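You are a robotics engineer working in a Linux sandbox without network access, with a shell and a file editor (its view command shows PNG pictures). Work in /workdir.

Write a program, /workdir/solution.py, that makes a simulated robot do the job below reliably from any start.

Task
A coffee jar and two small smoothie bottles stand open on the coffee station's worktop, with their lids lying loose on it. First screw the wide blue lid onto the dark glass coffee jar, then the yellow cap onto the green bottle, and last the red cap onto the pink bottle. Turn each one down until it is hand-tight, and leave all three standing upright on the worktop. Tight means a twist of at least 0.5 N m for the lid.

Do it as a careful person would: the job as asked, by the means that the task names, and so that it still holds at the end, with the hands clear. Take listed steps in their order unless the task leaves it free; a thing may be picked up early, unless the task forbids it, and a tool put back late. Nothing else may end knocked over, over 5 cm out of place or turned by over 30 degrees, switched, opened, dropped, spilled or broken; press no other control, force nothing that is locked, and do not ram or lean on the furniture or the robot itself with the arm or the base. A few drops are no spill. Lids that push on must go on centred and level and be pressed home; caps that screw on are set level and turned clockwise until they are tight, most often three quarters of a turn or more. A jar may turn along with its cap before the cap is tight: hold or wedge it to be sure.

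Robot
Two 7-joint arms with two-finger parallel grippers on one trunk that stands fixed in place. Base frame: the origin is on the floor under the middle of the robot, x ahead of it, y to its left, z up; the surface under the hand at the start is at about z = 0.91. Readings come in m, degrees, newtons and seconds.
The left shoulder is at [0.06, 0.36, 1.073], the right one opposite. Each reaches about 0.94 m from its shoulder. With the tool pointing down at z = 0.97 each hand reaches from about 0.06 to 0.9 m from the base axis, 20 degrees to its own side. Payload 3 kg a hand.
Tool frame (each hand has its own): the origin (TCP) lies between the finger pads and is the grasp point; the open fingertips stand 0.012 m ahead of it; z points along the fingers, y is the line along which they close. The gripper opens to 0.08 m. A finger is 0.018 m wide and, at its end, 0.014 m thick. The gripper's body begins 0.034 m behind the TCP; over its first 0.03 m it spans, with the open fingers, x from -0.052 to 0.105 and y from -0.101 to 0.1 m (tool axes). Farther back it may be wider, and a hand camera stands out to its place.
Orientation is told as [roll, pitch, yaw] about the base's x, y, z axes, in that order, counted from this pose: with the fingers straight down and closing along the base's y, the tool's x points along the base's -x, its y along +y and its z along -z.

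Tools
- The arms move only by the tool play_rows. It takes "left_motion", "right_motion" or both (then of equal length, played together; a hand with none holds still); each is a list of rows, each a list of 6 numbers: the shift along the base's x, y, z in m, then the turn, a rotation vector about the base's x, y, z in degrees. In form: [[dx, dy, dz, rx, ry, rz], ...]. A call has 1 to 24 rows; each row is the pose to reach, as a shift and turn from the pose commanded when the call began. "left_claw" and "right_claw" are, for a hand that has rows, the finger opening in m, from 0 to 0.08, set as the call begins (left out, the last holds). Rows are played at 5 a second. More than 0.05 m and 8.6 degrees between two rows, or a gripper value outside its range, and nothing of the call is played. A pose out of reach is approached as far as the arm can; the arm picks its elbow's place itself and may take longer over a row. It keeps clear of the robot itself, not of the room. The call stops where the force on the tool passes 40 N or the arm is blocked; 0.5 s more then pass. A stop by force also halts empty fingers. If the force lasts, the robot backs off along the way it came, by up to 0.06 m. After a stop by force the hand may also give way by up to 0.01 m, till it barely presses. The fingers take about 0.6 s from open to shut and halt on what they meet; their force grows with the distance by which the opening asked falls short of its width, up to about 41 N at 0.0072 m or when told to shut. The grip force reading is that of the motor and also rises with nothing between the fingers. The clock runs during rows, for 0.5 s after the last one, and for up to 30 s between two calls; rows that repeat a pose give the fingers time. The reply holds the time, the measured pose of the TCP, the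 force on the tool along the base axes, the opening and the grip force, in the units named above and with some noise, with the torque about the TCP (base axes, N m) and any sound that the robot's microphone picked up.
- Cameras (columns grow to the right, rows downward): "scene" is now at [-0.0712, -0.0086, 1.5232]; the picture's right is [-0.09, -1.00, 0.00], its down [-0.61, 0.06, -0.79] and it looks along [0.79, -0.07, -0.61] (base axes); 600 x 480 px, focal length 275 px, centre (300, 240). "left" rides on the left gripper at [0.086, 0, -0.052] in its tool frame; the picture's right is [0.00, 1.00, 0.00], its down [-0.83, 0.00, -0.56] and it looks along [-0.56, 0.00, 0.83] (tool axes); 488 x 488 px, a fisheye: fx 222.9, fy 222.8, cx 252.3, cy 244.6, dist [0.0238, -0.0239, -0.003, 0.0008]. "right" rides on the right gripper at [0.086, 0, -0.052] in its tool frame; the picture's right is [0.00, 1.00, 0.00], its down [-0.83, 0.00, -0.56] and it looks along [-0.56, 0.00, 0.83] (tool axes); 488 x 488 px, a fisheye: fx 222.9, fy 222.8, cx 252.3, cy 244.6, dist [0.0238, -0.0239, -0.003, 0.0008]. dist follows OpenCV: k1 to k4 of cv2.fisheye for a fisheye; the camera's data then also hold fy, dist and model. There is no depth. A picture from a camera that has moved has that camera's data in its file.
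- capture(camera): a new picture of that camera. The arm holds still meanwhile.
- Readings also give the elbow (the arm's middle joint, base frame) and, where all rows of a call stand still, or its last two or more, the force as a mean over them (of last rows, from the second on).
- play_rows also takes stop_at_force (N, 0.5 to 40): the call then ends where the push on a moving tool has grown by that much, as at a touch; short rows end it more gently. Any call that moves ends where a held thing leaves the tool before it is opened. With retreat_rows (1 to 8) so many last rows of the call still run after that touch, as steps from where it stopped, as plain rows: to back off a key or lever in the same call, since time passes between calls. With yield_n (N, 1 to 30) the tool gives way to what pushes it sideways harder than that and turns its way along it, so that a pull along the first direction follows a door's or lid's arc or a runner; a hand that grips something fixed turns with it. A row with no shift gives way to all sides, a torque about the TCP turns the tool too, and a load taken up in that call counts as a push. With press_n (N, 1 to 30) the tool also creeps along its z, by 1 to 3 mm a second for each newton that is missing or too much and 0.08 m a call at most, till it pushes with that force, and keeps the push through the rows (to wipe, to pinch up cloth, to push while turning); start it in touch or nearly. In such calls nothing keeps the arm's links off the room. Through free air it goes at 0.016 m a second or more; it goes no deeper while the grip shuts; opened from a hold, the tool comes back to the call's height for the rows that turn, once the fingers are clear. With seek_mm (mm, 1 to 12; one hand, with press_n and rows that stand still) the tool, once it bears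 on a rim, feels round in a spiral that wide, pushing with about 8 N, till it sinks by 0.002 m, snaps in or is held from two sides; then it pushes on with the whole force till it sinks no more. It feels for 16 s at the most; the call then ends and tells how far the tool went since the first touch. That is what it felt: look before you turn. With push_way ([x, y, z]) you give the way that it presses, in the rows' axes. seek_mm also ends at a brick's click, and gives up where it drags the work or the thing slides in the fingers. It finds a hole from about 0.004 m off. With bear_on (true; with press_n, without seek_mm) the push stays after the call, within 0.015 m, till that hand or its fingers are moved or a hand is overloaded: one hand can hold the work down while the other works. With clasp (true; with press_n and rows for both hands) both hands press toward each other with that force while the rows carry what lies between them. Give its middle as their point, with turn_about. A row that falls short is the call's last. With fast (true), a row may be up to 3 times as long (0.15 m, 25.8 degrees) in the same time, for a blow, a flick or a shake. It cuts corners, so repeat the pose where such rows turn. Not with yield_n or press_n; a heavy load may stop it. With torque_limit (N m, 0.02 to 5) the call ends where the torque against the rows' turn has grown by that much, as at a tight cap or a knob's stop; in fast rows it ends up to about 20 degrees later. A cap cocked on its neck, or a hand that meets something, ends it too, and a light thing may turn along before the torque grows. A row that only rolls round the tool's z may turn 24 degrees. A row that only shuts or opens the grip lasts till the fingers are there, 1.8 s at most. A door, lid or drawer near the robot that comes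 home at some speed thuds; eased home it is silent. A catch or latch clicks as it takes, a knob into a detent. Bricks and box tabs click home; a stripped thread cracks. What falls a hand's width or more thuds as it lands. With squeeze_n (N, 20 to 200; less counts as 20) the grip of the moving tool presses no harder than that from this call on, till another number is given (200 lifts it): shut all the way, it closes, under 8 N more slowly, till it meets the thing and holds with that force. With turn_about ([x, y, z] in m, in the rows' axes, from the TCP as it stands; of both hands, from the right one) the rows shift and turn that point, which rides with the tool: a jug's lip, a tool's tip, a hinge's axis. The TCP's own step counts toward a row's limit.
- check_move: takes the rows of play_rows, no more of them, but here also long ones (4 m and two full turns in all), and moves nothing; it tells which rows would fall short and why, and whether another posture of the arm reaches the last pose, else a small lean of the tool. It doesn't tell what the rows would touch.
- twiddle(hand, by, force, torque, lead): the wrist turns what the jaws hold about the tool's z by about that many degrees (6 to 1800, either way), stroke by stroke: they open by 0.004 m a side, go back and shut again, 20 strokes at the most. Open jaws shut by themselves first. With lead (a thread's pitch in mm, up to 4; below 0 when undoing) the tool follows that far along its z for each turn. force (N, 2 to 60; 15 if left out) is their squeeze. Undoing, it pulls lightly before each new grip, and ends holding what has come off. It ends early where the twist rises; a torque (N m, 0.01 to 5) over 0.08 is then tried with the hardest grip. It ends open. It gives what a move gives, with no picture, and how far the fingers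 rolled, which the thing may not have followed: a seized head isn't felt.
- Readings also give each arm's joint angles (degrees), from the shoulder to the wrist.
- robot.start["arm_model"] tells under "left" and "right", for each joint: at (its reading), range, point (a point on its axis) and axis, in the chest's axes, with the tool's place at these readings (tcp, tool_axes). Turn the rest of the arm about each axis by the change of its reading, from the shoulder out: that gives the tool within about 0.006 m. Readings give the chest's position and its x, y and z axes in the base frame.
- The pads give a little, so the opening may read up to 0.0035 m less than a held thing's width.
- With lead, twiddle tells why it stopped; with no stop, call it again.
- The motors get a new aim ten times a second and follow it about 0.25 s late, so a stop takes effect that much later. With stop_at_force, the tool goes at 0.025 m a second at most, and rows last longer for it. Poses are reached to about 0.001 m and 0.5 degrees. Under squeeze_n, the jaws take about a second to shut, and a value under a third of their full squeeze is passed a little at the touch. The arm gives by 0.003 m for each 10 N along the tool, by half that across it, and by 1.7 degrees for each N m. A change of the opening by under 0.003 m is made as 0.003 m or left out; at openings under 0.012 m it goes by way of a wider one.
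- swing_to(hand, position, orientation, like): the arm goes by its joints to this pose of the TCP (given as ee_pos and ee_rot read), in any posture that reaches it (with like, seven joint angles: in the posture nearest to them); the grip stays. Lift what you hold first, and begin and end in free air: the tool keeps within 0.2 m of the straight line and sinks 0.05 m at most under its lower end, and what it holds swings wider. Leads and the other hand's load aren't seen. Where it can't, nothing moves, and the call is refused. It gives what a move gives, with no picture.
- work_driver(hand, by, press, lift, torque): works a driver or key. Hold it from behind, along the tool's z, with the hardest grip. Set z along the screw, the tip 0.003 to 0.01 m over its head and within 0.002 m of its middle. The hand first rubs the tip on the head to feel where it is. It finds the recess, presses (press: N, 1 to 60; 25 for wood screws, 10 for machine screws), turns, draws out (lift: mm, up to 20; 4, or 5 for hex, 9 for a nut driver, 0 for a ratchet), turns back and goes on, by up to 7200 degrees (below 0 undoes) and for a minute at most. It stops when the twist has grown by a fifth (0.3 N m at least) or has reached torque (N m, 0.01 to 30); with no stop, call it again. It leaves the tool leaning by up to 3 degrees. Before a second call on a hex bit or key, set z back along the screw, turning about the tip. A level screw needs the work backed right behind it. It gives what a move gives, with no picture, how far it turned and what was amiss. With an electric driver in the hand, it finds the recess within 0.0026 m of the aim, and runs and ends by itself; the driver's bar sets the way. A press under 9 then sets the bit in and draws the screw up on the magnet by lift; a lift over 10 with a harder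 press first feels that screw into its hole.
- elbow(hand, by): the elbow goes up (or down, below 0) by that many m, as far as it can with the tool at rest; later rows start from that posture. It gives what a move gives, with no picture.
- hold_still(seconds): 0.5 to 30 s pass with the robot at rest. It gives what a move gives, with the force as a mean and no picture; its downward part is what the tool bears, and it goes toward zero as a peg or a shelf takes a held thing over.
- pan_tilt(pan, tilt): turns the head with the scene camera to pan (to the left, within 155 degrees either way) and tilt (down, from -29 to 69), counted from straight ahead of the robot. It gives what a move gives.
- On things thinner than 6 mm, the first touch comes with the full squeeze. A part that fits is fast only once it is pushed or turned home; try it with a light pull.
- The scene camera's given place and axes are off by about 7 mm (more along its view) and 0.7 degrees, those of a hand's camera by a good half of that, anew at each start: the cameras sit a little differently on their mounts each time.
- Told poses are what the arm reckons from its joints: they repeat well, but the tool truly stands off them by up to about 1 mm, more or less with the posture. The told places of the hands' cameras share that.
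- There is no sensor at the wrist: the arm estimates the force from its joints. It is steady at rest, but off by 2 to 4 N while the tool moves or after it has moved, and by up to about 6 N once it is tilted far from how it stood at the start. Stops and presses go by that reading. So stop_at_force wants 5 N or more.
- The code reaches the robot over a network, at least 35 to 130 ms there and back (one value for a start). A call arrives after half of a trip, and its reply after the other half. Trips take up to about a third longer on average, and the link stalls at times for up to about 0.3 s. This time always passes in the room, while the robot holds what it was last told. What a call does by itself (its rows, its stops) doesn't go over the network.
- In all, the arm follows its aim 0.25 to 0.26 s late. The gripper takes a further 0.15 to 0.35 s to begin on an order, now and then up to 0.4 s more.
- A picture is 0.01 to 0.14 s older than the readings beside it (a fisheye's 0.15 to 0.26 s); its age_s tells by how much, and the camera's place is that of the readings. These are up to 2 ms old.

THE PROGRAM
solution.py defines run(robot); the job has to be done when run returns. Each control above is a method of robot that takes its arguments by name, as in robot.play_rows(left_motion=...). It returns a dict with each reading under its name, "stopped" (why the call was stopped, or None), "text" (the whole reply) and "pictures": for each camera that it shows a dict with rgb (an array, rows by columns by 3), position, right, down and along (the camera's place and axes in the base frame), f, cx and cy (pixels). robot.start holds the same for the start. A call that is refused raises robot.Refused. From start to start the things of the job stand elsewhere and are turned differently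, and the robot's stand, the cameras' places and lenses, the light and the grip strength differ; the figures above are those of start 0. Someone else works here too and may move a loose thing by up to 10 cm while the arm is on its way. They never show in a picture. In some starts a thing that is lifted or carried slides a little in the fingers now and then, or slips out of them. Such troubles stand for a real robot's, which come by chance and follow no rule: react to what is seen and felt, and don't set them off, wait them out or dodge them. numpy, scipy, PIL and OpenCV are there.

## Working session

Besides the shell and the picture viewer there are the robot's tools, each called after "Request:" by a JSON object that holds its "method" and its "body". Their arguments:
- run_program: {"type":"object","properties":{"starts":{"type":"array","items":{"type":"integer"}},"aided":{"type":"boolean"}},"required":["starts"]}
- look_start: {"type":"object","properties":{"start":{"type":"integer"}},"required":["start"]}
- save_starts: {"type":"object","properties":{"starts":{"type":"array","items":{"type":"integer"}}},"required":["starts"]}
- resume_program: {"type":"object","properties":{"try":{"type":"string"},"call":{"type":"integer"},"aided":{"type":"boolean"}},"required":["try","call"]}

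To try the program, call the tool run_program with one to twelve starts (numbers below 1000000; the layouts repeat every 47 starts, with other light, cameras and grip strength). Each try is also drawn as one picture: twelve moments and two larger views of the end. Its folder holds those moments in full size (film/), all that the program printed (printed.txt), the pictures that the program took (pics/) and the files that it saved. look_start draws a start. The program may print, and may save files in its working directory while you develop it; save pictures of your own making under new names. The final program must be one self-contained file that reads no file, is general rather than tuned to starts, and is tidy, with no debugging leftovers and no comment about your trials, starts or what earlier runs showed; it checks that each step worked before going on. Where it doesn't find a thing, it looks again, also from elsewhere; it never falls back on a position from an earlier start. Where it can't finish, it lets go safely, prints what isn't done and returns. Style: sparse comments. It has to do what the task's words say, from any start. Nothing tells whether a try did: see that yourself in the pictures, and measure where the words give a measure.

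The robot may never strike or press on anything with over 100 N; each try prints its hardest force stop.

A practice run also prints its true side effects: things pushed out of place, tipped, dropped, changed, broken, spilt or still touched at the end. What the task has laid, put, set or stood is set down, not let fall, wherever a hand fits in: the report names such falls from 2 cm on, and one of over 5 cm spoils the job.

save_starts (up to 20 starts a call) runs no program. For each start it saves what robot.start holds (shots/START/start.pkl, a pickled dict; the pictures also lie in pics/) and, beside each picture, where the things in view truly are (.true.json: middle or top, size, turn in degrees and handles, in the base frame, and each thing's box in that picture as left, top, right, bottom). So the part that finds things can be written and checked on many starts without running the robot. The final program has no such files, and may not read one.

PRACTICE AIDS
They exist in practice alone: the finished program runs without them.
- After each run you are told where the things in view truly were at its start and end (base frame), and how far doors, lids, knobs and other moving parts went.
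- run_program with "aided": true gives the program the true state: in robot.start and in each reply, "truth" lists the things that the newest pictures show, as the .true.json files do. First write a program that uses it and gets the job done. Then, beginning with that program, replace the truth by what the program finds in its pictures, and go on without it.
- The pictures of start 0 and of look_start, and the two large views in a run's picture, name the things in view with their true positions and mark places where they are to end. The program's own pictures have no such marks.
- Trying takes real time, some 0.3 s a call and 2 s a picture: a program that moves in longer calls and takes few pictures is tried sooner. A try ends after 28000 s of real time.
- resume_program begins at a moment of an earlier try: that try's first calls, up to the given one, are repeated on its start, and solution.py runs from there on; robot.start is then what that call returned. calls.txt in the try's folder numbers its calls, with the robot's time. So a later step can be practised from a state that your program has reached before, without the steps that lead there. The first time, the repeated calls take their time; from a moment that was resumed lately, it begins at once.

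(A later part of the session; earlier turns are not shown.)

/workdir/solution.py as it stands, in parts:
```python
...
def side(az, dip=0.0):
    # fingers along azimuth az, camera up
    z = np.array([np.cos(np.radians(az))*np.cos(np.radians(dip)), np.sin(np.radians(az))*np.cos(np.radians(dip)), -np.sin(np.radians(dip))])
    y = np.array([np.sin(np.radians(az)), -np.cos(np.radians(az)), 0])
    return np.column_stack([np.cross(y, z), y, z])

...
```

Request:
{"method": "run_program", "body": {"starts": [25,30], "aided": true}}

```text
start 25: the program ran to its end; ended at 143 s after 52 calls; force stops 0; side effects: smoothie bottle is still touched; picture: runs/009_start25/film.png
truly, at the start (base frame, m): coffee jar middle [0.803, -0.128, 0.991], turned 57.0 degrees; smoothie bottle middle [0.62, 0.05, 0.984], turned 28.0 degrees; smoothie bottle middle [0.725, 0.199, 0.984], turned 65.0 degrees; lid middle [0.64, -0.17, 0.923], turned 90.0 degrees; lid middle [0.63, 0.15, 0.917], turned 90.0 degrees; pod coffee brewer lid middle [0.915, 0.295, 1.156], turned to -0.0 degrees (shut 0.0, open 100.0); lid middle [0.63, -0.04, 0.917], turned 90.0 degrees; slice of bread middle [0.675, 0.361, 0.923]; side plate middle [0.675, 0.36, 0.92], turned 90.0 degrees; sugar bowl lid middle [0.835, 0.075, 0.986], turned 90.0 degrees; sugar bowl middle [0.835, 0.075, 0.942], turned 90.0 degrees; coffee pod middle [0.69, 0.48, 0.928], turned -90.0 degrees; kettle switch middle [0.889, -0.117, 0.948], turned to 0.0 degrees (shut 0.0, open 14.0); pod coffee brewer brew button middle [1.016, 0.255, 1.147], slid to -0.0 (shut 0.0, open 0.003); kettle lid middle [0.987, -0.065, 1.125], turned to -0.0 degrees (shut 0.0, open 82.0); coffee pod middle [0.67, 0.54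, 0.928], turned -90.0 degrees
truly, at the end (base frame, m): coffee jar middle [0.803, -0.128, 0.991], turned 57.0 degrees; smoothie bottle middle [0.625, 0.051, 0.985], turned 15.0 degrees; smoothie bottle middle [0.725, 0.199, 0.984], turned 65.0 degrees; lid middle [0.622, 0.051, 1.055], turned 78.0 degrees; lid middle [0.63, 0.15, 0.917], turned 90.0 degrees; sugar bowl lid middle [0.835, 0.075, 0.986], turned 90.0 degrees; sugar bowl middle [0.835, 0.075, 0.942], turned 90.0 degrees; lid middle [0.64, -0.17, 0.923], turned 90.0 degrees; slice of bread middle [0.675, 0.361, 0.923]; side plate middle [0.675, 0.36, 0.92], turned 90.0 degrees; kettle switch middle [0.889, -0.117, 0.948], turned to 0.0 degrees (shut 0.0, open 14.0); top coffee station drawer middle [0.812, 0.28, 0.787], slid to 0.0 (shut 0.0, open 0.475); kettle base middle [0.986, -0.062, 0.921], turned -90.0 degrees; kettle lid middle [0.987, -0.065, 1.125], turned to -0.0 degrees (shut 0.0, open 82.0); pod coffee brewer lid middle [0.915, 0.295, 1.156], turned to -0.0 degrees (shut 0.0, open 100.0); kettle middle [0.986, -0.093, 1.024], turned -90.0 degrees
truly, parts that move: pod coffee brewer lid turns from 0 (shut) to 100 (open) degrees: -0 at the start, -0 to -0 on the way, -0 at the end; kettle switch turns from 0 (shut) to 14 (open) degrees: 0 at the start, 0 to 0 on the way, 0 at the end; pod coffee brewer brew button slides from 0 (shut) to 3 (open) mm: -0 at the start, -0 to -0 on the way, -0 at the end; kettle lid turns from 0 (shut) to 82 (open) degrees: -0 at the start, -0 to -0 on the way, -0 at the end; top coffee station drawer slides from 0 (shut) to 475 (open) mm: 0 at the start, 0 to 0 on the way, 0 at the end
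ool went since the first touch: [-0.0053, -0.0014, 0.0001]']
  TRUTH  [('smo', [0.619, 0.051, 0.984], 27.0, 1), ('lid', [0.619, 0.044, 1.066], 0.0, 0)]
STOP play_rows stopped in row 3 (right hand): the force on the tool changed by as much as was asked; the commanded pose now lies on the row's line, as far along as the tool got
touch (0, 0) r t 88.5 p [0.6193, 0.0501, 1.0767] rot [-0.4, 0.3, 0.1] F [1.8, -1.9, -0.1] T [0.29, 0.08, 0.12] w 0.039 32.2 STOP []
  TRUTH  [('smo', [0.62, 0.051, 0.984], 27.0, 0), ('lid', [0.621, 0.049, 1.066], 0.0, 0)]
STOP play_rows stopped in row 4 (right hand): it sank and bears again, or is held from two sides; the commanded pose is now the measured one
seek r t 94.0 p [0.6182, 0.053, 1.0681] rot [-0.6, 0.2, 0.1] F [0.7, -0.3, 0.2] T [0.24, 0.01, 0.1] w 0.0394 32.6 STOP []
      ['the right tool went since the first touch: [-0.001, 0.0027, -0.0083]', 'stopped in row 4 (right hand): it sank and bears again, or is held from two sides; the commanded pose is now the measured one']
  TRUTH  [('smo', [0.62, 0.051, 0.984], 27.0, 1), ('lid', [0.62, 0.052, 1.057], 0.0, 1)]
open r t 96.0 p [0.6187, 0.0525, 1.0679] rot [-0.6, 0.2, 0.2] F [0.2, -1.4, 0.1] T [0.26, 0.19, -0.01] w 0.08 0.1  []
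back r t 97.2 p [0.6183, 0.053, 1.0684] rot [-0.3, 0.0, 45.2] F [-0.9, -1.3, -1.9] T [0.25, -0.03, 0.05] w 0.08 0.1  []
regrip r t 99.4 p [0.6184, 0.0529, 1.0689] rot [-0.2, 0.4, 45.0] F [2.2, -2.0, -0.1] T [-0.07, 0.2, 0.07] w 0.0394 37.1  []
turn r t 102.4 p [0.6186, 0.0532, 1.0679] rot [0.3, -0.2, -45.0] F [2.5, -3.8, 3.2] T [0.05, 0.21, 0.13] w 0.0394 36.9  []
      []
open r t 105.0 p [0.6191, 0.0529, 1.0676] rot [0.2, 0.0, -45.1] F [0.1, -0.4, -1.4] T [0.04, -0.05, 0.05] w 0.0796 0.1  []
back r t 106.8 p [0.6178, 0.0539, 1.0659] rot [-0.1, 0.1, 45.2] F [1.2, -2.3, -0.6] T [0.33, 0.15, 0.0] w 0.0796 0.1  []
regrip r t 109.1 p [0.6182, 0.0534, 1.0663] rot [-0.3, 0.0, 44.9] F [3.0, -4.2, -1.1] T [0.38, 0.12, -0.08] w 0.0394 36.9  []
turn r t 112.6 p [0.6184, 0.0531, 1.0652] rot [0.3, 0.1, -45.0] F [3.4, -1.8, 4.9] T [0.07, -0.2, 0.1] w 0.0394 36.8  []
      []
STOP twiddle the twist at the wrist rose to the torque asked for
twiddle r t 143.3 p [0.6189, 0.0545, 1.0625] rot [-0.4, 0.2, 128.3] F [1.4, -0.1, -0.9] T [0.1, 0.18, 0.01] w 0.0605 0.0 STOP []
      ['fingers rolled: 94.0', 'strokes: 3', 'stopped: the twist at the wrist rose to the torque asked for']
  TRUTH  [('smo', [0.625, 0.051, 0.985], 15.0, 2), ('lid', [0.622, 0.051, 1.055], 78.0, 2)]

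start 30: the program ran to its end; ended at 152 s after 52 calls; force stops 0; side effects: coffee jar is still touched; picture: runs/009_start30/film.png
truly, at the start (base frame, m): coffee jar middle [0.681, -0.106, 0.991], turned 92.0 degrees; smoothie bottle middle [0.652, 0.076, 0.984], turned -131.0 degrees; smoothie bottle middle [0.677, 0.213, 0.984], turned -107.0 degrees; lid middle [0.58, 0.15, 0.917], turned 90.0 degrees; slice of bread middle [0.626, 0.36, 0.923]; lid middle [0.59, -0.17, 0.923], turned 90.0 degrees; side plate middle [0.625, 0.36, 0.92], turned 90.0 degrees; lid middle [0.58, -0.04, 0.917], turned 90.0 degrees; coffee pod middle [0.64, 0.48, 0.928], turned -90.0 degrees; pod coffee brewer lid middle [0.866, 0.295, 1.156], turned to -0.0 degrees (shut 0.0, open 100.0); coffee pod middle [0.62, 0.54, 0.928], turned -90.0 degrees
truly, at the end (base frame, m): coffee jar middle [0.68, -0.106, 0.991], turned 90.0 degrees; smoothie bottle middle [0.652, 0.076, 0.984], turned -131.0 degrees; smoothie bottle middle [0.677, 0.213, 0.984], turned -107.0 degrees; lid middle [0.68, -0.106, 1.063], turned 141.0 degrees; kettle switch middle [0.839, -0.117, 0.948], turned to 0.0 degrees (shut 0.0, open 14.0); sugar bowl lid middle [0.785, 0.075, 0.986], turned 90.0 degrees; sugar bowl middle [0.785, 0.075, 0.942], turned 90.0 degrees; kettle middle [0.936, -0.093, 1.024], turned -90.0 degrees; kettle lid middle [0.937, -0.065, 1.125], turned to -0.0 degrees (shut 0.0, open 82.0); kettle base middle [0.936, -0.062, 0.921], turned -90.0 degrees; mug middle [0.8, -0.382, 0.787], turned 90.0 degrees; brewer water tank middle [0.989, 0.168, 1.007], turned 90.0 degrees; top coffee station drawer middle [0.763, 0.279, 0.787], slid to 0.0 (shut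 0.0, open 0.475)
truly, parts that move: pod coffee brewer lid turns from 0 (shut) to 100 (open) degrees: -0 at the start, -0 to -0 on the way, -0 at the end; kettle switch turns from 0 (shut) to 14 (open) degrees: 0 at the start, 0 to 0 on the way, 0 at the end; kettle lid turns from 0 (shut) to 82 (open) degrees: -0 at the start, -0 to -0 on the way, -0 at the end; tap spout turns from 0 (shut) to 60 (open) degrees: 0 at the start, 0 to 0 on the way, 0 at the end; top coffee station drawer slides from 0 (shut) to 475 (open) mm: 0 at the start, 0 to 0 on the way, 0 at the end
6, 0.0004, 0.0001]']
  TRUTH  [('cof', [0.68, -0.106, 0.992], 93.0, 0), ('lid', [0.679, -0.11, 1.086], 54.0, 0)]
STOP play_rows stopped in row 5 (right hand): the force on the tool changed by as much as was asked; the commanded pose now lies on the row's line, as far along as the tool got
touch (0, 0) r t 98.6 p [0.6812, -0.1062, 1.0912] rot [0.0, 0.4, -2.9] F [-1.4, -0.1, 1.1] T [-0.01, -0.21, 0.1] w 0.0652 42.9 STOP []
  TRUTH  [('cof', [0.68, -0.106, 0.991], 93.0, 0), ('lid', [0.681, -0.106, 1.086], 54.0, 1)]
STOP play_rows stopped in row 4 (right hand): it sank and bears again, or is held from two sides; the commanded pose is now the measured one
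seek r t 107.1 p [0.6794, -0.106, 1.0721] rot [0.1, 0.2, -2.9] F [0.5, -0.5, 1.4] T [-0.03, 0.04, -0.16] w 0.0652 43.1 STOP []
      ['the right tool went since the first touch: [-0.0019, 0.0, -0.019]', 'stopped in row 4 (right hand): it sank and bears again, or is held from two sides; the commanded pose is now the measured one']
  TRUTH  [('cof', [0.68, -0.106, 0.992], 93.0, 0), ('lid', [0.68, -0.106, 1.067], 54.0, 0)]
open r t 109.0 p [0.6794, -0.1061, 1.0721] rot [0.1, 0.2, -2.9] F [0.7, 0.1, 0.9] T [-0.05, 0.08, -0.15] w 0.0799 0.0  []
back r t 110.3 p [0.6792, -0.1065, 1.0716] rot [-0.2, -0.2, 45.3] F [-1.1, -0.8, 1.4] T [0.06, -0.15, -0.04] w 0.0799 0.1  []
regrip r t 112.1 p [0.6793, -0.1061, 1.0717] rot [-0.2, -0.2, 45.1] F [-0.3, -1.4, 0.5] T [0.13, -0.05, -0.07] w 0.0648 44.0  []
turn r t 115.1 p [0.6792, -0.1065, 1.0706] rot [-0.2, -0.2, -44.9] F [-2.4, -3.0, 5.5] T [0.26, -0.09, 0.04] w 0.0648 44.1  []
      []
open r t 117.0 p [0.6793, -0.1065, 1.0687] rot [-0.2, -0.2, -44.9] F [-0.9, -2.0, 1.6] T [0.15, -0.03, -0.03] w 0.0799 0.1  []
back r t 118.6 p [0.679, -0.1066, 1.0711] rot [0.2, 0.0, 45.1] F [1.4, -0.8, 1.2] T [0.17, 0.14, 0.02] w 0.0799 0.0  []
regrip r t 120.4 p [0.6789, -0.1065, 1.0706] rot [0.2, 0.0, 44.9] F [1.4, -0.2, 0.5] T [-0.01, 0.07, 0.09] w 0.0644 44.0  []
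turn r t 123.5 p [0.6791, -0.1063, 1.0694] rot [0.1, 0.0, -45.1] F [1.5, -2.2, 2.4] T [0.3, 0.22, 0.01] w 0.0644 43.9  []
      []
STOP twiddle the twist at the wrist rose to the torque asked for
twiddle r t 151.6 p [0.6798, -0.1063, 1.0679] rot [-0.1, -0.2, 137.6] F [-0.1, -1.4, -0.4] T [0.26, -0.15, 0.06] w 0.0796 0.1 STOP []
      ['fingers rolled: 87.0', 'strokes: 3', 'stopped: the twist at the wrist rose to the torque asked for']
  TRUTH  [('cof', [0.68, -0.106, 0.991], 90.0, 0), ('lid', [0.68, -0.106, 1.063], 141.0, 0)]
```

```bash
cd /workdir; for d in $(ls -d runs/* | tail -2); do echo $d; sed -e 's/ T \[[^]]*\]//' $d/printed.txt | cut -c1-250 | grep -v "^STOP" | head -42; done
```

```text
runs/009_start25
grip r t 10.4 p [0.6302, -0.0402, 0.9237] rot [0.2, 0.0, 89.8] F [2.2, -1.7, 0.6] w 0.0394 33.4  []
grip l t 25.8 p [0.6182, 0.0503, 0.972] rot [168.2, 90.0, -11.6] F [-1.4, 1.6, 1.2] w 0.0534 37.0  []
touch (0.003, 0) r t 31.2 p [0.6232, 0.0507, 1.0767] rot [0.1, 0.1, -0.2] F [-0.6, -0.2, -0.5] w 0.039 31.7 STOP []
  TRUTH  [('smo', [0.62, 0.05, 0.984], 28.0, 0), ('lid', [0.625, 0.05, 1.065], 0.0, 0)]
seek r t 42.9 p [0.6187, 0.0523, 1.0683] rot [-0.3, 0.0, 0.0] F [-0.7, -1.2, 1.4] w 0.0394 32.6 STOP []
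      ['the right tool went since the first touch: [-0.0047, 0.0016, -0.0083]', 'stopped in row 4 (right hand): it sank and bears again, or is held from two sides; the commanded pose is now the measured one']
  TRUTH  [('smo', [0.62, 0.051, 0.984], 28.0, 0), ('lid', [0.62, 0.051, 1.057], 0.0, 0)]
touch (-0.004, 0) r t 46.7 p [0.6167, 0.0499, 1.0766] rot [0.0, 0.0, 0.1] F [1.7, -0.3, 1.3] w 0.0394 33.1 STOP []
  TRUTH  [('smo', [0.62, 0.051, 0.984], 28.0, 0), ('lid', [0.619, 0.049, 1.066], 0.0, 0)]
seek r t 53.1 p [0.6191, 0.0509, 1.0682] rot [0.1, 0.1, 0.1] F [0.0, 1.1, 0.9] w 0.0394 32.9 STOP []
      ['the right tool went since the first touch: [0.0022, 0.0003, -0.0082]', 'stopped in row 4 (right hand): it sank and bears again, or is held from two sides; the commanded pose is now the measured one']
  TRUTH  [('smo', [0.62, 0.05, 0.984], 28.0, 0), ('lid', [0.621, 0.05, 1.057], 0.0, 1)]
touch (0, 0.004) r t 56.9 p [0.6196, 0.0545, 1.0768] rot [0.1, 0.1, 0.1] F [2.5, -0.8, 1.8] w 0.0394 32.0 STOP []
  TRUTH  [('smo', [0.62, 0.05, 0.984], 28.0, 0), ('lid', [0.621, 0.054, 1.066], 0.0, 0)]
seek r t 63.7 p [0.6177, 0.0524, 1.0682] rot [-0.4, 0.2, 0.1] F [0.0, -1.9, 1.6] w 0.0394 32.2 STOP []
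      ['the right tool went since the first touch: [-0.0018, -0.0022, -0.0085]', 'stopped in row 4 (right hand): it sank and bears again, or is held from two sides; the commanded pose is now the measured one']
  TRUTH  [('smo', [0.62, 0.051, 0.984], 27.0, 1), ('lid', [0.62, 0.051, 1.057], 0.0, 1)]
touch (0.003, -0.004) r t 67.4 p [0.6228, 0.0456, 1.0769] rot [-0.4, 0.2, 0.1] F [0.1, -2.5, 0.7] w 0.0394 32.2 STOP []
  TRUTH  [('smo', [0.62, 0.051, 0.984], 27.0, 0), ('lid', [0.624, 0.045, 1.066], 0.0, 0)]
seek r t 84.8 p [0.6176, 0.0446, 1.0768] rot [-0.2, -0.5, -0.2] F [3.4, -4.8, 7.8] w 0.039 32.0  []
      ['the right tool went since the first touch: [-0.0053, -0.0014, 0.0001]']
  TRUTH  [('smo', [0.619, 0.051, 0.984], 27.0, 1), ('lid', [0.619, 0.044, 1.066], 0.0, 0)]
touch (0, 0) r t 88.5 p [0.6193, 0.0501, 1.0767] rot [-0.4, 0.3, 0.1] F [1.8, -1.9, -0.1] w 0.039 32.2 STOP []
  TRUTH  [('smo', [0.62, 0.051, 0.984], 27.0, 0), ('lid', [0.621, 0.049, 1.066], 0.0, 0)]
seek r t 94.0 p [0.6182, 0.053, 1.0681] rot [-0.6, 0.2, 0.1] F [0.7, -0.3, 0.2] w 0.0394 32.6 STOP []
      ['the right tool went since the first touch: [-0.001, 0.0027, -0.0083]', 'stopped in row 4 (right hand): it sank and bears again, or is held from two sides; the commanded pose is now the measured one']
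  TRUTH  [('smo', [0.62, 0.051, 0.984], 27.0, 1), ('lid', [0.62, 0.052, 1.057], 0.0, 1)]
open r t 96.0 p [0.6187, 0.0525, 1.0679] rot [-0.6, 0.2, 0.2] F [0.2, -1.4, 0.1] w 0.08 0.1  []
back r t 97.2 p [0.6183, 0.053, 1.0684] rot [-0.3, 0.0, 45.2] F [-0.9, -1.3, -1.9] w 0.08 0.1  []
regrip r t 99.4 p [0.6184, 0.0529, 1.0689] rot [-0.2, 0.4, 45.0] F [2.2, -2.0, -0.1] w 0.0394 37.1  []
turn r t 102.4 p [0.6186, 0.0532, 1.0679] rot [0.3, -0.2, -45.0] F [2.5, -3.8, 3.2] w 0.0394 36.9  []
      []
open r t 105.0 p [0.6191, 0.0529, 1.0676] rot [0.2, 0.0, -45.1] F [0.1, -0.4, -1.4] w 0.0796 0.1  []
back r t 106.8 p [0.6178, 0.0539, 1.0659] rot [-0.1, 0.1, 45.2] F [1.2, -2.3, -0.6] w 0.0796 0.1  []
regrip r t 109.1 p [0.6182, 0.0534, 1.0663] rot [-0.3, 0.0, 44.9] F [3.0, -4.2, -1.1] w 0.0394 36.9  []
turn r t 112.6 p [0.6184, 0.0531, 1.0652] rot [0.3, 0.1, -45.0] F [3.4, -1.8, 4.9] w 0.0394 36.8  []
      []
twiddle r t 143.3 p [0.6189, 0.0545, 1.0625] rot [-0.4, 0.2, 128.3] F [1.4, -0.1, -0.9] w 0.0605 0.0 STOP []
      ['fingers rolled: 94.0', 'strokes: 3', 'stopped: the twist at the wrist rose to the torque asked for']
  TRUTH  [('smo', [0.625, 0.051, 0.985], 15.0, 2), ('lid', [0.622, 0.051, 1.055], 78.0, 2)]
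runs/009_start30
grip r t 8.7 p [0.5906, -0.1701, 0.9284] rot [0.0, 0.3, 34.9] F [0.2, -1.5, 2.3] w 0.0652 43.9  []
grip l t 22.7 p [0.6743, -0.1059, 0.9724] rot [39.3, 89.9, -140.6] F [0.8, -1.3, 1.7] w 0.0738 43.6  []
touch (0.003, 0) r t 28.0 p [0.684, -0.1069, 1.0914] rot [0.1, 0.1, 0.3] F [-1.0, -0.3, -0.3] w 0.0652 44.0 STOP []
  TRUTH  [('cof', [0.681, -0.106, 0.991], 92.0, 0), ('lid', [0.684, -0.107, 1.086], 55.0, 0)]
seek r t 45.5 p [0.6843, -0.1074, 1.091] rot [0.4, -0.2, -1.4] F [2.2, 2.0, 6.9] w 0.0652 43.9  []
      ['the right tool went since the first touch: [0.0001, -0.001, -0.0004]']
  TRUTH  [('cof', [0.68, -0.106, 0.992], 92.0, 1), ('lid', [0.684, -0.107, 1.086], 54.0, 2)]
touch (-0.004, 0) r t 49.6 p [0.6772, -0.1054, 1.0923] rot [0.1, -0.1, -1.4] F [0.5, -1.1, 2.5] w 0.0652 44.0 STOP []
  TRUTH  [('cof', [0.681, -0.106, 0.991], 93.0, 0), ('lid', [0.677, -0.106, 1.087], 54.0, 2)]
seek r t 59.8 p [0.6809, -0.106, 1.0721] rot [-0.3, 0.0, -1.5] F [-1.5, -2.4, 1.4] w 0.0652 43.8 STOP []
      ['the right tool went since the first touch: [0.0038, -0.0006, -0.0199]', 'stopped in row 4 (right hand): it sank and bears again, or is held from two sides; the commanded pose is now the measured one']
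  TRUTH  [('cof', [0.681, -0.106, 0.992], 93.0, 0), ('lid', [0.681, -0.106, 1.067], 54.0, 0)]
touch (0, 0.004) r t 63.9 p [0.6806, -0.1025, 1.0916] rot [-0.3, 0.1, -1.4] F [0.1, 0.8, 2.3] w 0.0652 43.9 STOP []
  TRUTH  [('cof', [0.68, -0.106, 0.992], 93.0, 0), ('lid', [0.681, -0.102, 1.086], 54.0, 0)]
seek r t 72.9 p [0.68, -0.1061, 1.0723] rot [0.1, 0.4, -2.1] F [-0.6, -0.3, 0.1] w 0.0652 43.6 STOP []
      ['the right tool went since the first touch: [-0.0007, -0.0038, -0.0193]', 'stopped in row 4 (right hand): it sank and bears again, or is held from two sides; the commanded pose is now the measured one']
  TRUTH  [('cof', [0.68, -0.106, 0.992], 93.0, 0), ('lid', [0.68, -0.106, 1.067], 55.0, 0)]
touch (0.003, -0.004) r t 76.9 p [0.684, -0.1103, 1.0916] rot [0.2, 0.4, -2.1] F [-0.5, -0.7, 2.6] w 0.0652 43.9 STOP []
  TRUTH  [('cof', [0.68, -0.106, 0.992], 93.0, 0), ('lid', [0.684, -0.11, 1.086], 55.0, 0)]
seek r t 94.3 p [0.6784, -0.1098, 1.0919] rot [0.1, -0.4, -3.1] F [0.1, -4.5, 8.3] w 0.0652 43.4  []
      ['the right tool went since the first touch: [-0.0056, 0.0004, 0.0001]']
  TRUTH  [('cof', [0.68, -0.106, 0.992], 93.0, 0), ('lid', [0.679, -0.11, 1.086], 54.0, 0)]
touch (0, 0) r t 98.6 p [0.6812, -0.1062, 1.0912] rot [0.0, 0.4, -2.9] F [-1.4, -0.1, 1.1] w 0.0652 42.9 STOP []
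  TRUTH  [('cof', [0.68, -0.106, 0.991], 93.0, 0), ('lid', [0.681, -0.106, 1.086], 54.0, 1)]
seek r t 107.1 p [0.6794, -0.106, 1.0721] rot [0.1, 0.2, -2.9] F [0.5, -0.5, 1.4] w 0.0652 43.1 STOP []
      ['the right tool went since the first touch: [-0.0019, 0.0, -0.019]', 'stopped in row 4 (right hand): it sank and bears again, or is held from two sides; the commanded pose is now the measured one']
  TRUTH  [('cof', [0.68, -0.106, 0.992], 93.0, 0), ('lid', [0.68, -0.106, 1.067], 54.0, 0)]
open r t 109.0 p [0.6794, -0.1061, 1.0721] rot [0.1, 0.2, -2.9] F [0.7, 0.1, 0.9] w 0.0799 0.0  []
back r t 110.3 p [0.6792, -0.1065, 1.0716] rot [-0.2, -0.2, 45.3] F [-1.1, -0.8, 1.4] w 0.0799 0.1  []
regrip r t 112.1 p [0.6793, -0.1061, 1.0717] rot [-0.2, -0.2, 45.1] F [-0.3, -1.4, 0.5] w 0.0648 44.0  []
turn r t 115.1 p [0.6792, -0.1065, 1.0706] rot [-0.2, -0.2, -44.9] F [-2.4, -3.0, 5.5] w 0.0648 44.1  []
      []
open r t 117.0 p [0.6793, -0.1065, 1.0687] rot [-0.2, -0.2, -44.9] F [-0.9, -2.0, 1.6] w 0.0799 0.1  []
back r t 118.6 p [0.679, -0.1066, 1.0711] rot [0.2, 0.0, 45.1] F [1.4, -0.8, 1.2] w 0.0799 0.0  []
regrip r t 120.4 p [0.6789, -0.1065, 1.0706] rot [0.2, 0.0, 44.9] F [1.4, -0.2, 0.5] w 0.0644 44.0  []
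turn r t 123.5 p [0.6791, -0.1063, 1.0694] rot [0.1, 0.0, -45.1] F [1.5, -2.2, 2.4] w 0.0644 43.9  []
      []
twiddle r t 151.6 p [0.6798, -0.1063, 1.0679] rot [-0.1, -0.2, 137.6] F [-0.1, -1.4, -0.4] w 0.0796 0.1 STOP []
      ['fingers rolled: 87.0', 'strokes: 3', 'stopped: the twist at the wrist rose to the torque asked for']
  TRUTH  [('cof', [0.68, -0.106, 0.991], 90.0, 0), ('lid', [0.68, -0.106, 1.063], 141.0, 0)]
```

```bash
cd /workdir
cat > dev/p_0head.py <<'E'
"""Screws the lid onto the coffee jar and the caps onto the two smoothie bottles.

Each vessel is brought to a clear spot near the worktop's front edge. There one hand holds it
from the side while the other sets the cap on and turns it until the holding hand feels the twist.
"""
from collections import namedtuple

import cv2
import numpy as np
from scipy.optimize import least_squares
from scipy.spatial.transform import Rotation

TOOL_DOWN = np.diag([-1.0, 1.0, -1.0])
UP = np.array([0.0, 0.0, 1.0])
SIDE = {"left": 1, "right": -1}
OPEN = 0.08


class Setback(Exception):
    """A step did not work; the job goes on from a fresh look."""


def turn(vector):
    return cv2.Rodrigues(np.radians(np.asarray(vector, float)))[0]


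def turn_between(start, end):
    return np.degrees(Rotation.from_matrix(end @ start.T).as_rotvec())


def downward(yaw, lean=0.0):
    """Fingers down; with lean they point that far away from the camera's side."""
    return turn([0, 0, yaw]) @ turn([0, -lean, 0]) @ TOOL_DOWN


def level(heading):
    """Fingers level along the heading, camera on top."""
    return downward(heading, 90) @ turn([0, 0, 180])


def unit(degrees):
    return np.array([np.cos(np.radians(degrees)), np.sin(np.radians(degrees))])


def norm(vectors):
    return np.linalg.norm(vectors, axis=-1)


class Chain:
    """Kinematics of one arm."""

    def __init__(self, start, name):
        model = start["arm_model"][name]
        chest = np.array(start["chest axes"], float).T
        origin = np.array(start["chest position"], float)
        self.zero = np.array(model["at"], float)
        self.limits = np.array(model["range"], float)
        self.points = np.array(model["point"]) @ chest.T + origin
        self.axes = np.array(model["axis"]) @ chest.T
        self.axes /= norm(self.axes)[:, None]
        self.tcp = chest @ model["tcp"] + origin
        self.tool = chest @ np.array(model["tool_axes"]).T
        self.shoulder = self.points[0]

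    def forward(self, joints):
        rot, shift, points, axes = np.eye(3), np.zeros(3), [], []
        for point, axis, angle in zip(self.points, self.axes, joints - self.zero):
            point, axis = rot @ point + shift, rot @ axis
            step = turn(axis * angle)
            rot, shift = step @ rot, step @ (shift - point) + point
            points.append(point)
            axes.append(axis)
        return rot @ self.tcp + shift, rot @ self.tool, np.array(points), np.array(axes)

    def inverse(self, pos, rot, seed, margin=8):
        joints = np.array(seed, float)
        for _ in range(80):
            tcp, tool, points, axes = self.forward(joints)
            error = np.r_[pos - tcp, 0.3 * cv2.Rodrigues(rot @ tool.T)[0].ravel()]
            if norm(error) < 5e-4:
                return joints
            jac = np.vstack([np.cross(axes, tcp - points).T, 0.3 * axes.T])
            step = np.degrees(jac.T @ np.linalg.solve(jac @ jac.T + 4e-4 * np.eye(6), error))
            joints = np.clip(joints + step * min(1, 15 / np.abs(step).max()),
                             self.limits[:, 0] + margin, self.limits[:, 1] - margin)
        return None

    def slack(self, pos, rot):
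        """How much farther the arm could stretch with the tool at this pose."""
        to_flange = pos - 0.207 * rot[:, 2] - self.shoulder
        along = to_flange @ rot[:, 2]
        across = np.sqrt(max(to_flange @ to_flange - along ** 2, 0))
        return 0.718 - np.hypot(along, across - 0.088)


class Hand:
    """One arm with its gripper; the readings are shared by both."""

    def __init__(self, robot, readings, name):
        self.robot, self.readings, self.name = robot, readings, name
        self.side = SIDE[name]
        self.chain = Chain(robot.start, name)

    def read(self, what):
        return np.array(self.readings[f"{self.name}_{what}"], float)

    @property
    def pos(self):
        return self.read("ee_pos")

    @property
    def rot(self):
        return Rotation.from_euler("xyz", self.read("ee_rot"), degrees=True).as_matrix() @ TOOL_DOWN

    @property
    def width(self):
        return float(self.read("gripper_width"))

    def play(self, rows, claw=None, **options):
        options[f"{self.name}_motion"] = np.asarray(rows, float).tolist()
        if claw is not None:
            options[f"{self.name}_claw"] = float(claw)
        self.readings.update(self.robot.play_rows(**options))
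        return self.readings["stopped"]

    def follow(self, poses, step=0.035, claw=None, **options):
        """Goes through the poses on straight lines; returns why it was stopped, if it was."""
        rows, (pos, rot) = [], (self.pos, self.rot)
        for goal, attitude in poses:
            twist = turn_between(rot, attitude)
            count = max(1, int(np.ceil(max(norm(goal - pos) / step, norm(twist) / 7.5))))
            rows += [(pos + (goal - pos) * k / count, turn(twist * k / count) @ rot) for k in range(1, count + 1)]
            pos, rot = goal, attitude
        for part in np.array_split(np.arange(len(rows)), int(np.ceil(len(rows) / 22))):
            pos, rot = self.pos, self.rot
            stopped = self.play([np.r_[rows[k][0] - pos, turn_between(rot, rows[k][1])] for k in part], claw, **options)
            if stopped:
                return stopped
            if not options and (norm(rows[part[-1]][0] - self.pos) > 0.008
                                or norm(turn_between(self.rot, rows[part[-1]][1])) > 4):
                return "the arm fell short"
        return None

    def go(self, pos, rot=None, **options):
        return self.follow([(np.asarray(pos, float), self.rot if rot is None else rot)], **options)
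E
cat > dev/log.py <<'E'

import pickle, warnings
warnings.simplefilter('ignore')
E
cat > dev/e6.py <<'E'

def run(robot):
    rd = dict(robot.start)
    H = {n: Hand(robot, rd, n) for n in SIDE}
    views = []
    def keep(n, pic, truth, tag):
        views.append(dict(cam=n, pic=pic, truth=truth, tag=tag, rd={k: v for k, v in rd.items() if k not in ('pictures', 'arm_model', 'truth')}))
    def snap(n, tag):
        r = robot.capture(camera=n); keep(n, r['pictures'][n], r.get('truth'), tag); return r
    for n in SIDE: keep(n, robot.start['pictures'][n], robot.start.get('truth'), 'start')
    P = [(0.64, 0.33, 1.23, -70, 0), (0.69, 0.17, 1.21, -100, 0), (0.66, 0.07, 1.19, 25, 0), (0.50, 0.06, 1.20, 0, 15), (0.54, 0.26, 1.24, -10, -20)]
    def pose(h, p): return np.array([p[0], h.side * p[1], p[2]]), downward(h.side * p[3], p[4])
    for h in H.values():
        print(h.go([0.45, h.side * 0.45, 1.25], downward(0)))
    for h in H.values():
        for p in P:
            s = h.go(*pose(h, p)); snap(h.name, 'survey')
            if s: print(h.name, p, s)
        h.go([0.45, h.side * 0.45, 1.25], downward(0))
    T = {}
    for v in views:
        for t in v['truth']:
            if t['name'] in ('lid', 'coffee jar', 'smoothie bottle'): T[tuple(t['centre'])] = t
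    print(len(T), sorted(T))
    for c, t in sorted(T.items(), key=lambda kv: kv[0][1]):
        h = H['left' if c[1] > 0.0 else 'right']
        o = H['right' if c[1] > 0.0 else 'left']
        if abs(o.pos[1]) < 0.44: o.follow([(np.array([0.55, o.pos[1], 1.2]), downward(0)), (np.array([0.45, o.side * 0.45, 1.25]), downward(0))])
        lean = 0 if t['name'] == 'lid' else 20
        p = np.array([c[0], c[1], 1.115]); R = downward(0, lean)
        while h.chain.slack(p, R) < 0.01 and lean < 45: lean += 5; R = downward(0, lean)
        s = h.follow([(np.array([min(h.pos[0], 0.58), h.pos[1], 1.17]), R), (np.array([min(c[0], 0.58), c[1], 1.17]), R), (p + [-0.03, 0, 0.04], R)])
        r = snap(h.name, 'far ' + t['name'])
        s = h.go(p, R)
        r = snap(h.name, 'near ' + t['name'])
        now = {tuple(t['centre']) for t in r['truth'] if t['name'] in ('lid', 'coffee jar', 'smoothie bottle')}
        if s or now - set(T): print(t['name'], c, s, 'NEW', now - set(T))
    pickle.dump(dict(views=views, start={k: v for k, v in robot.start.items() if k != 'pictures'}), open('views.pkl', 'wb'))
E
cat dev/p_0head.py dev/log.py dev/e6.py > solution.py
```

```text
(no output)
```

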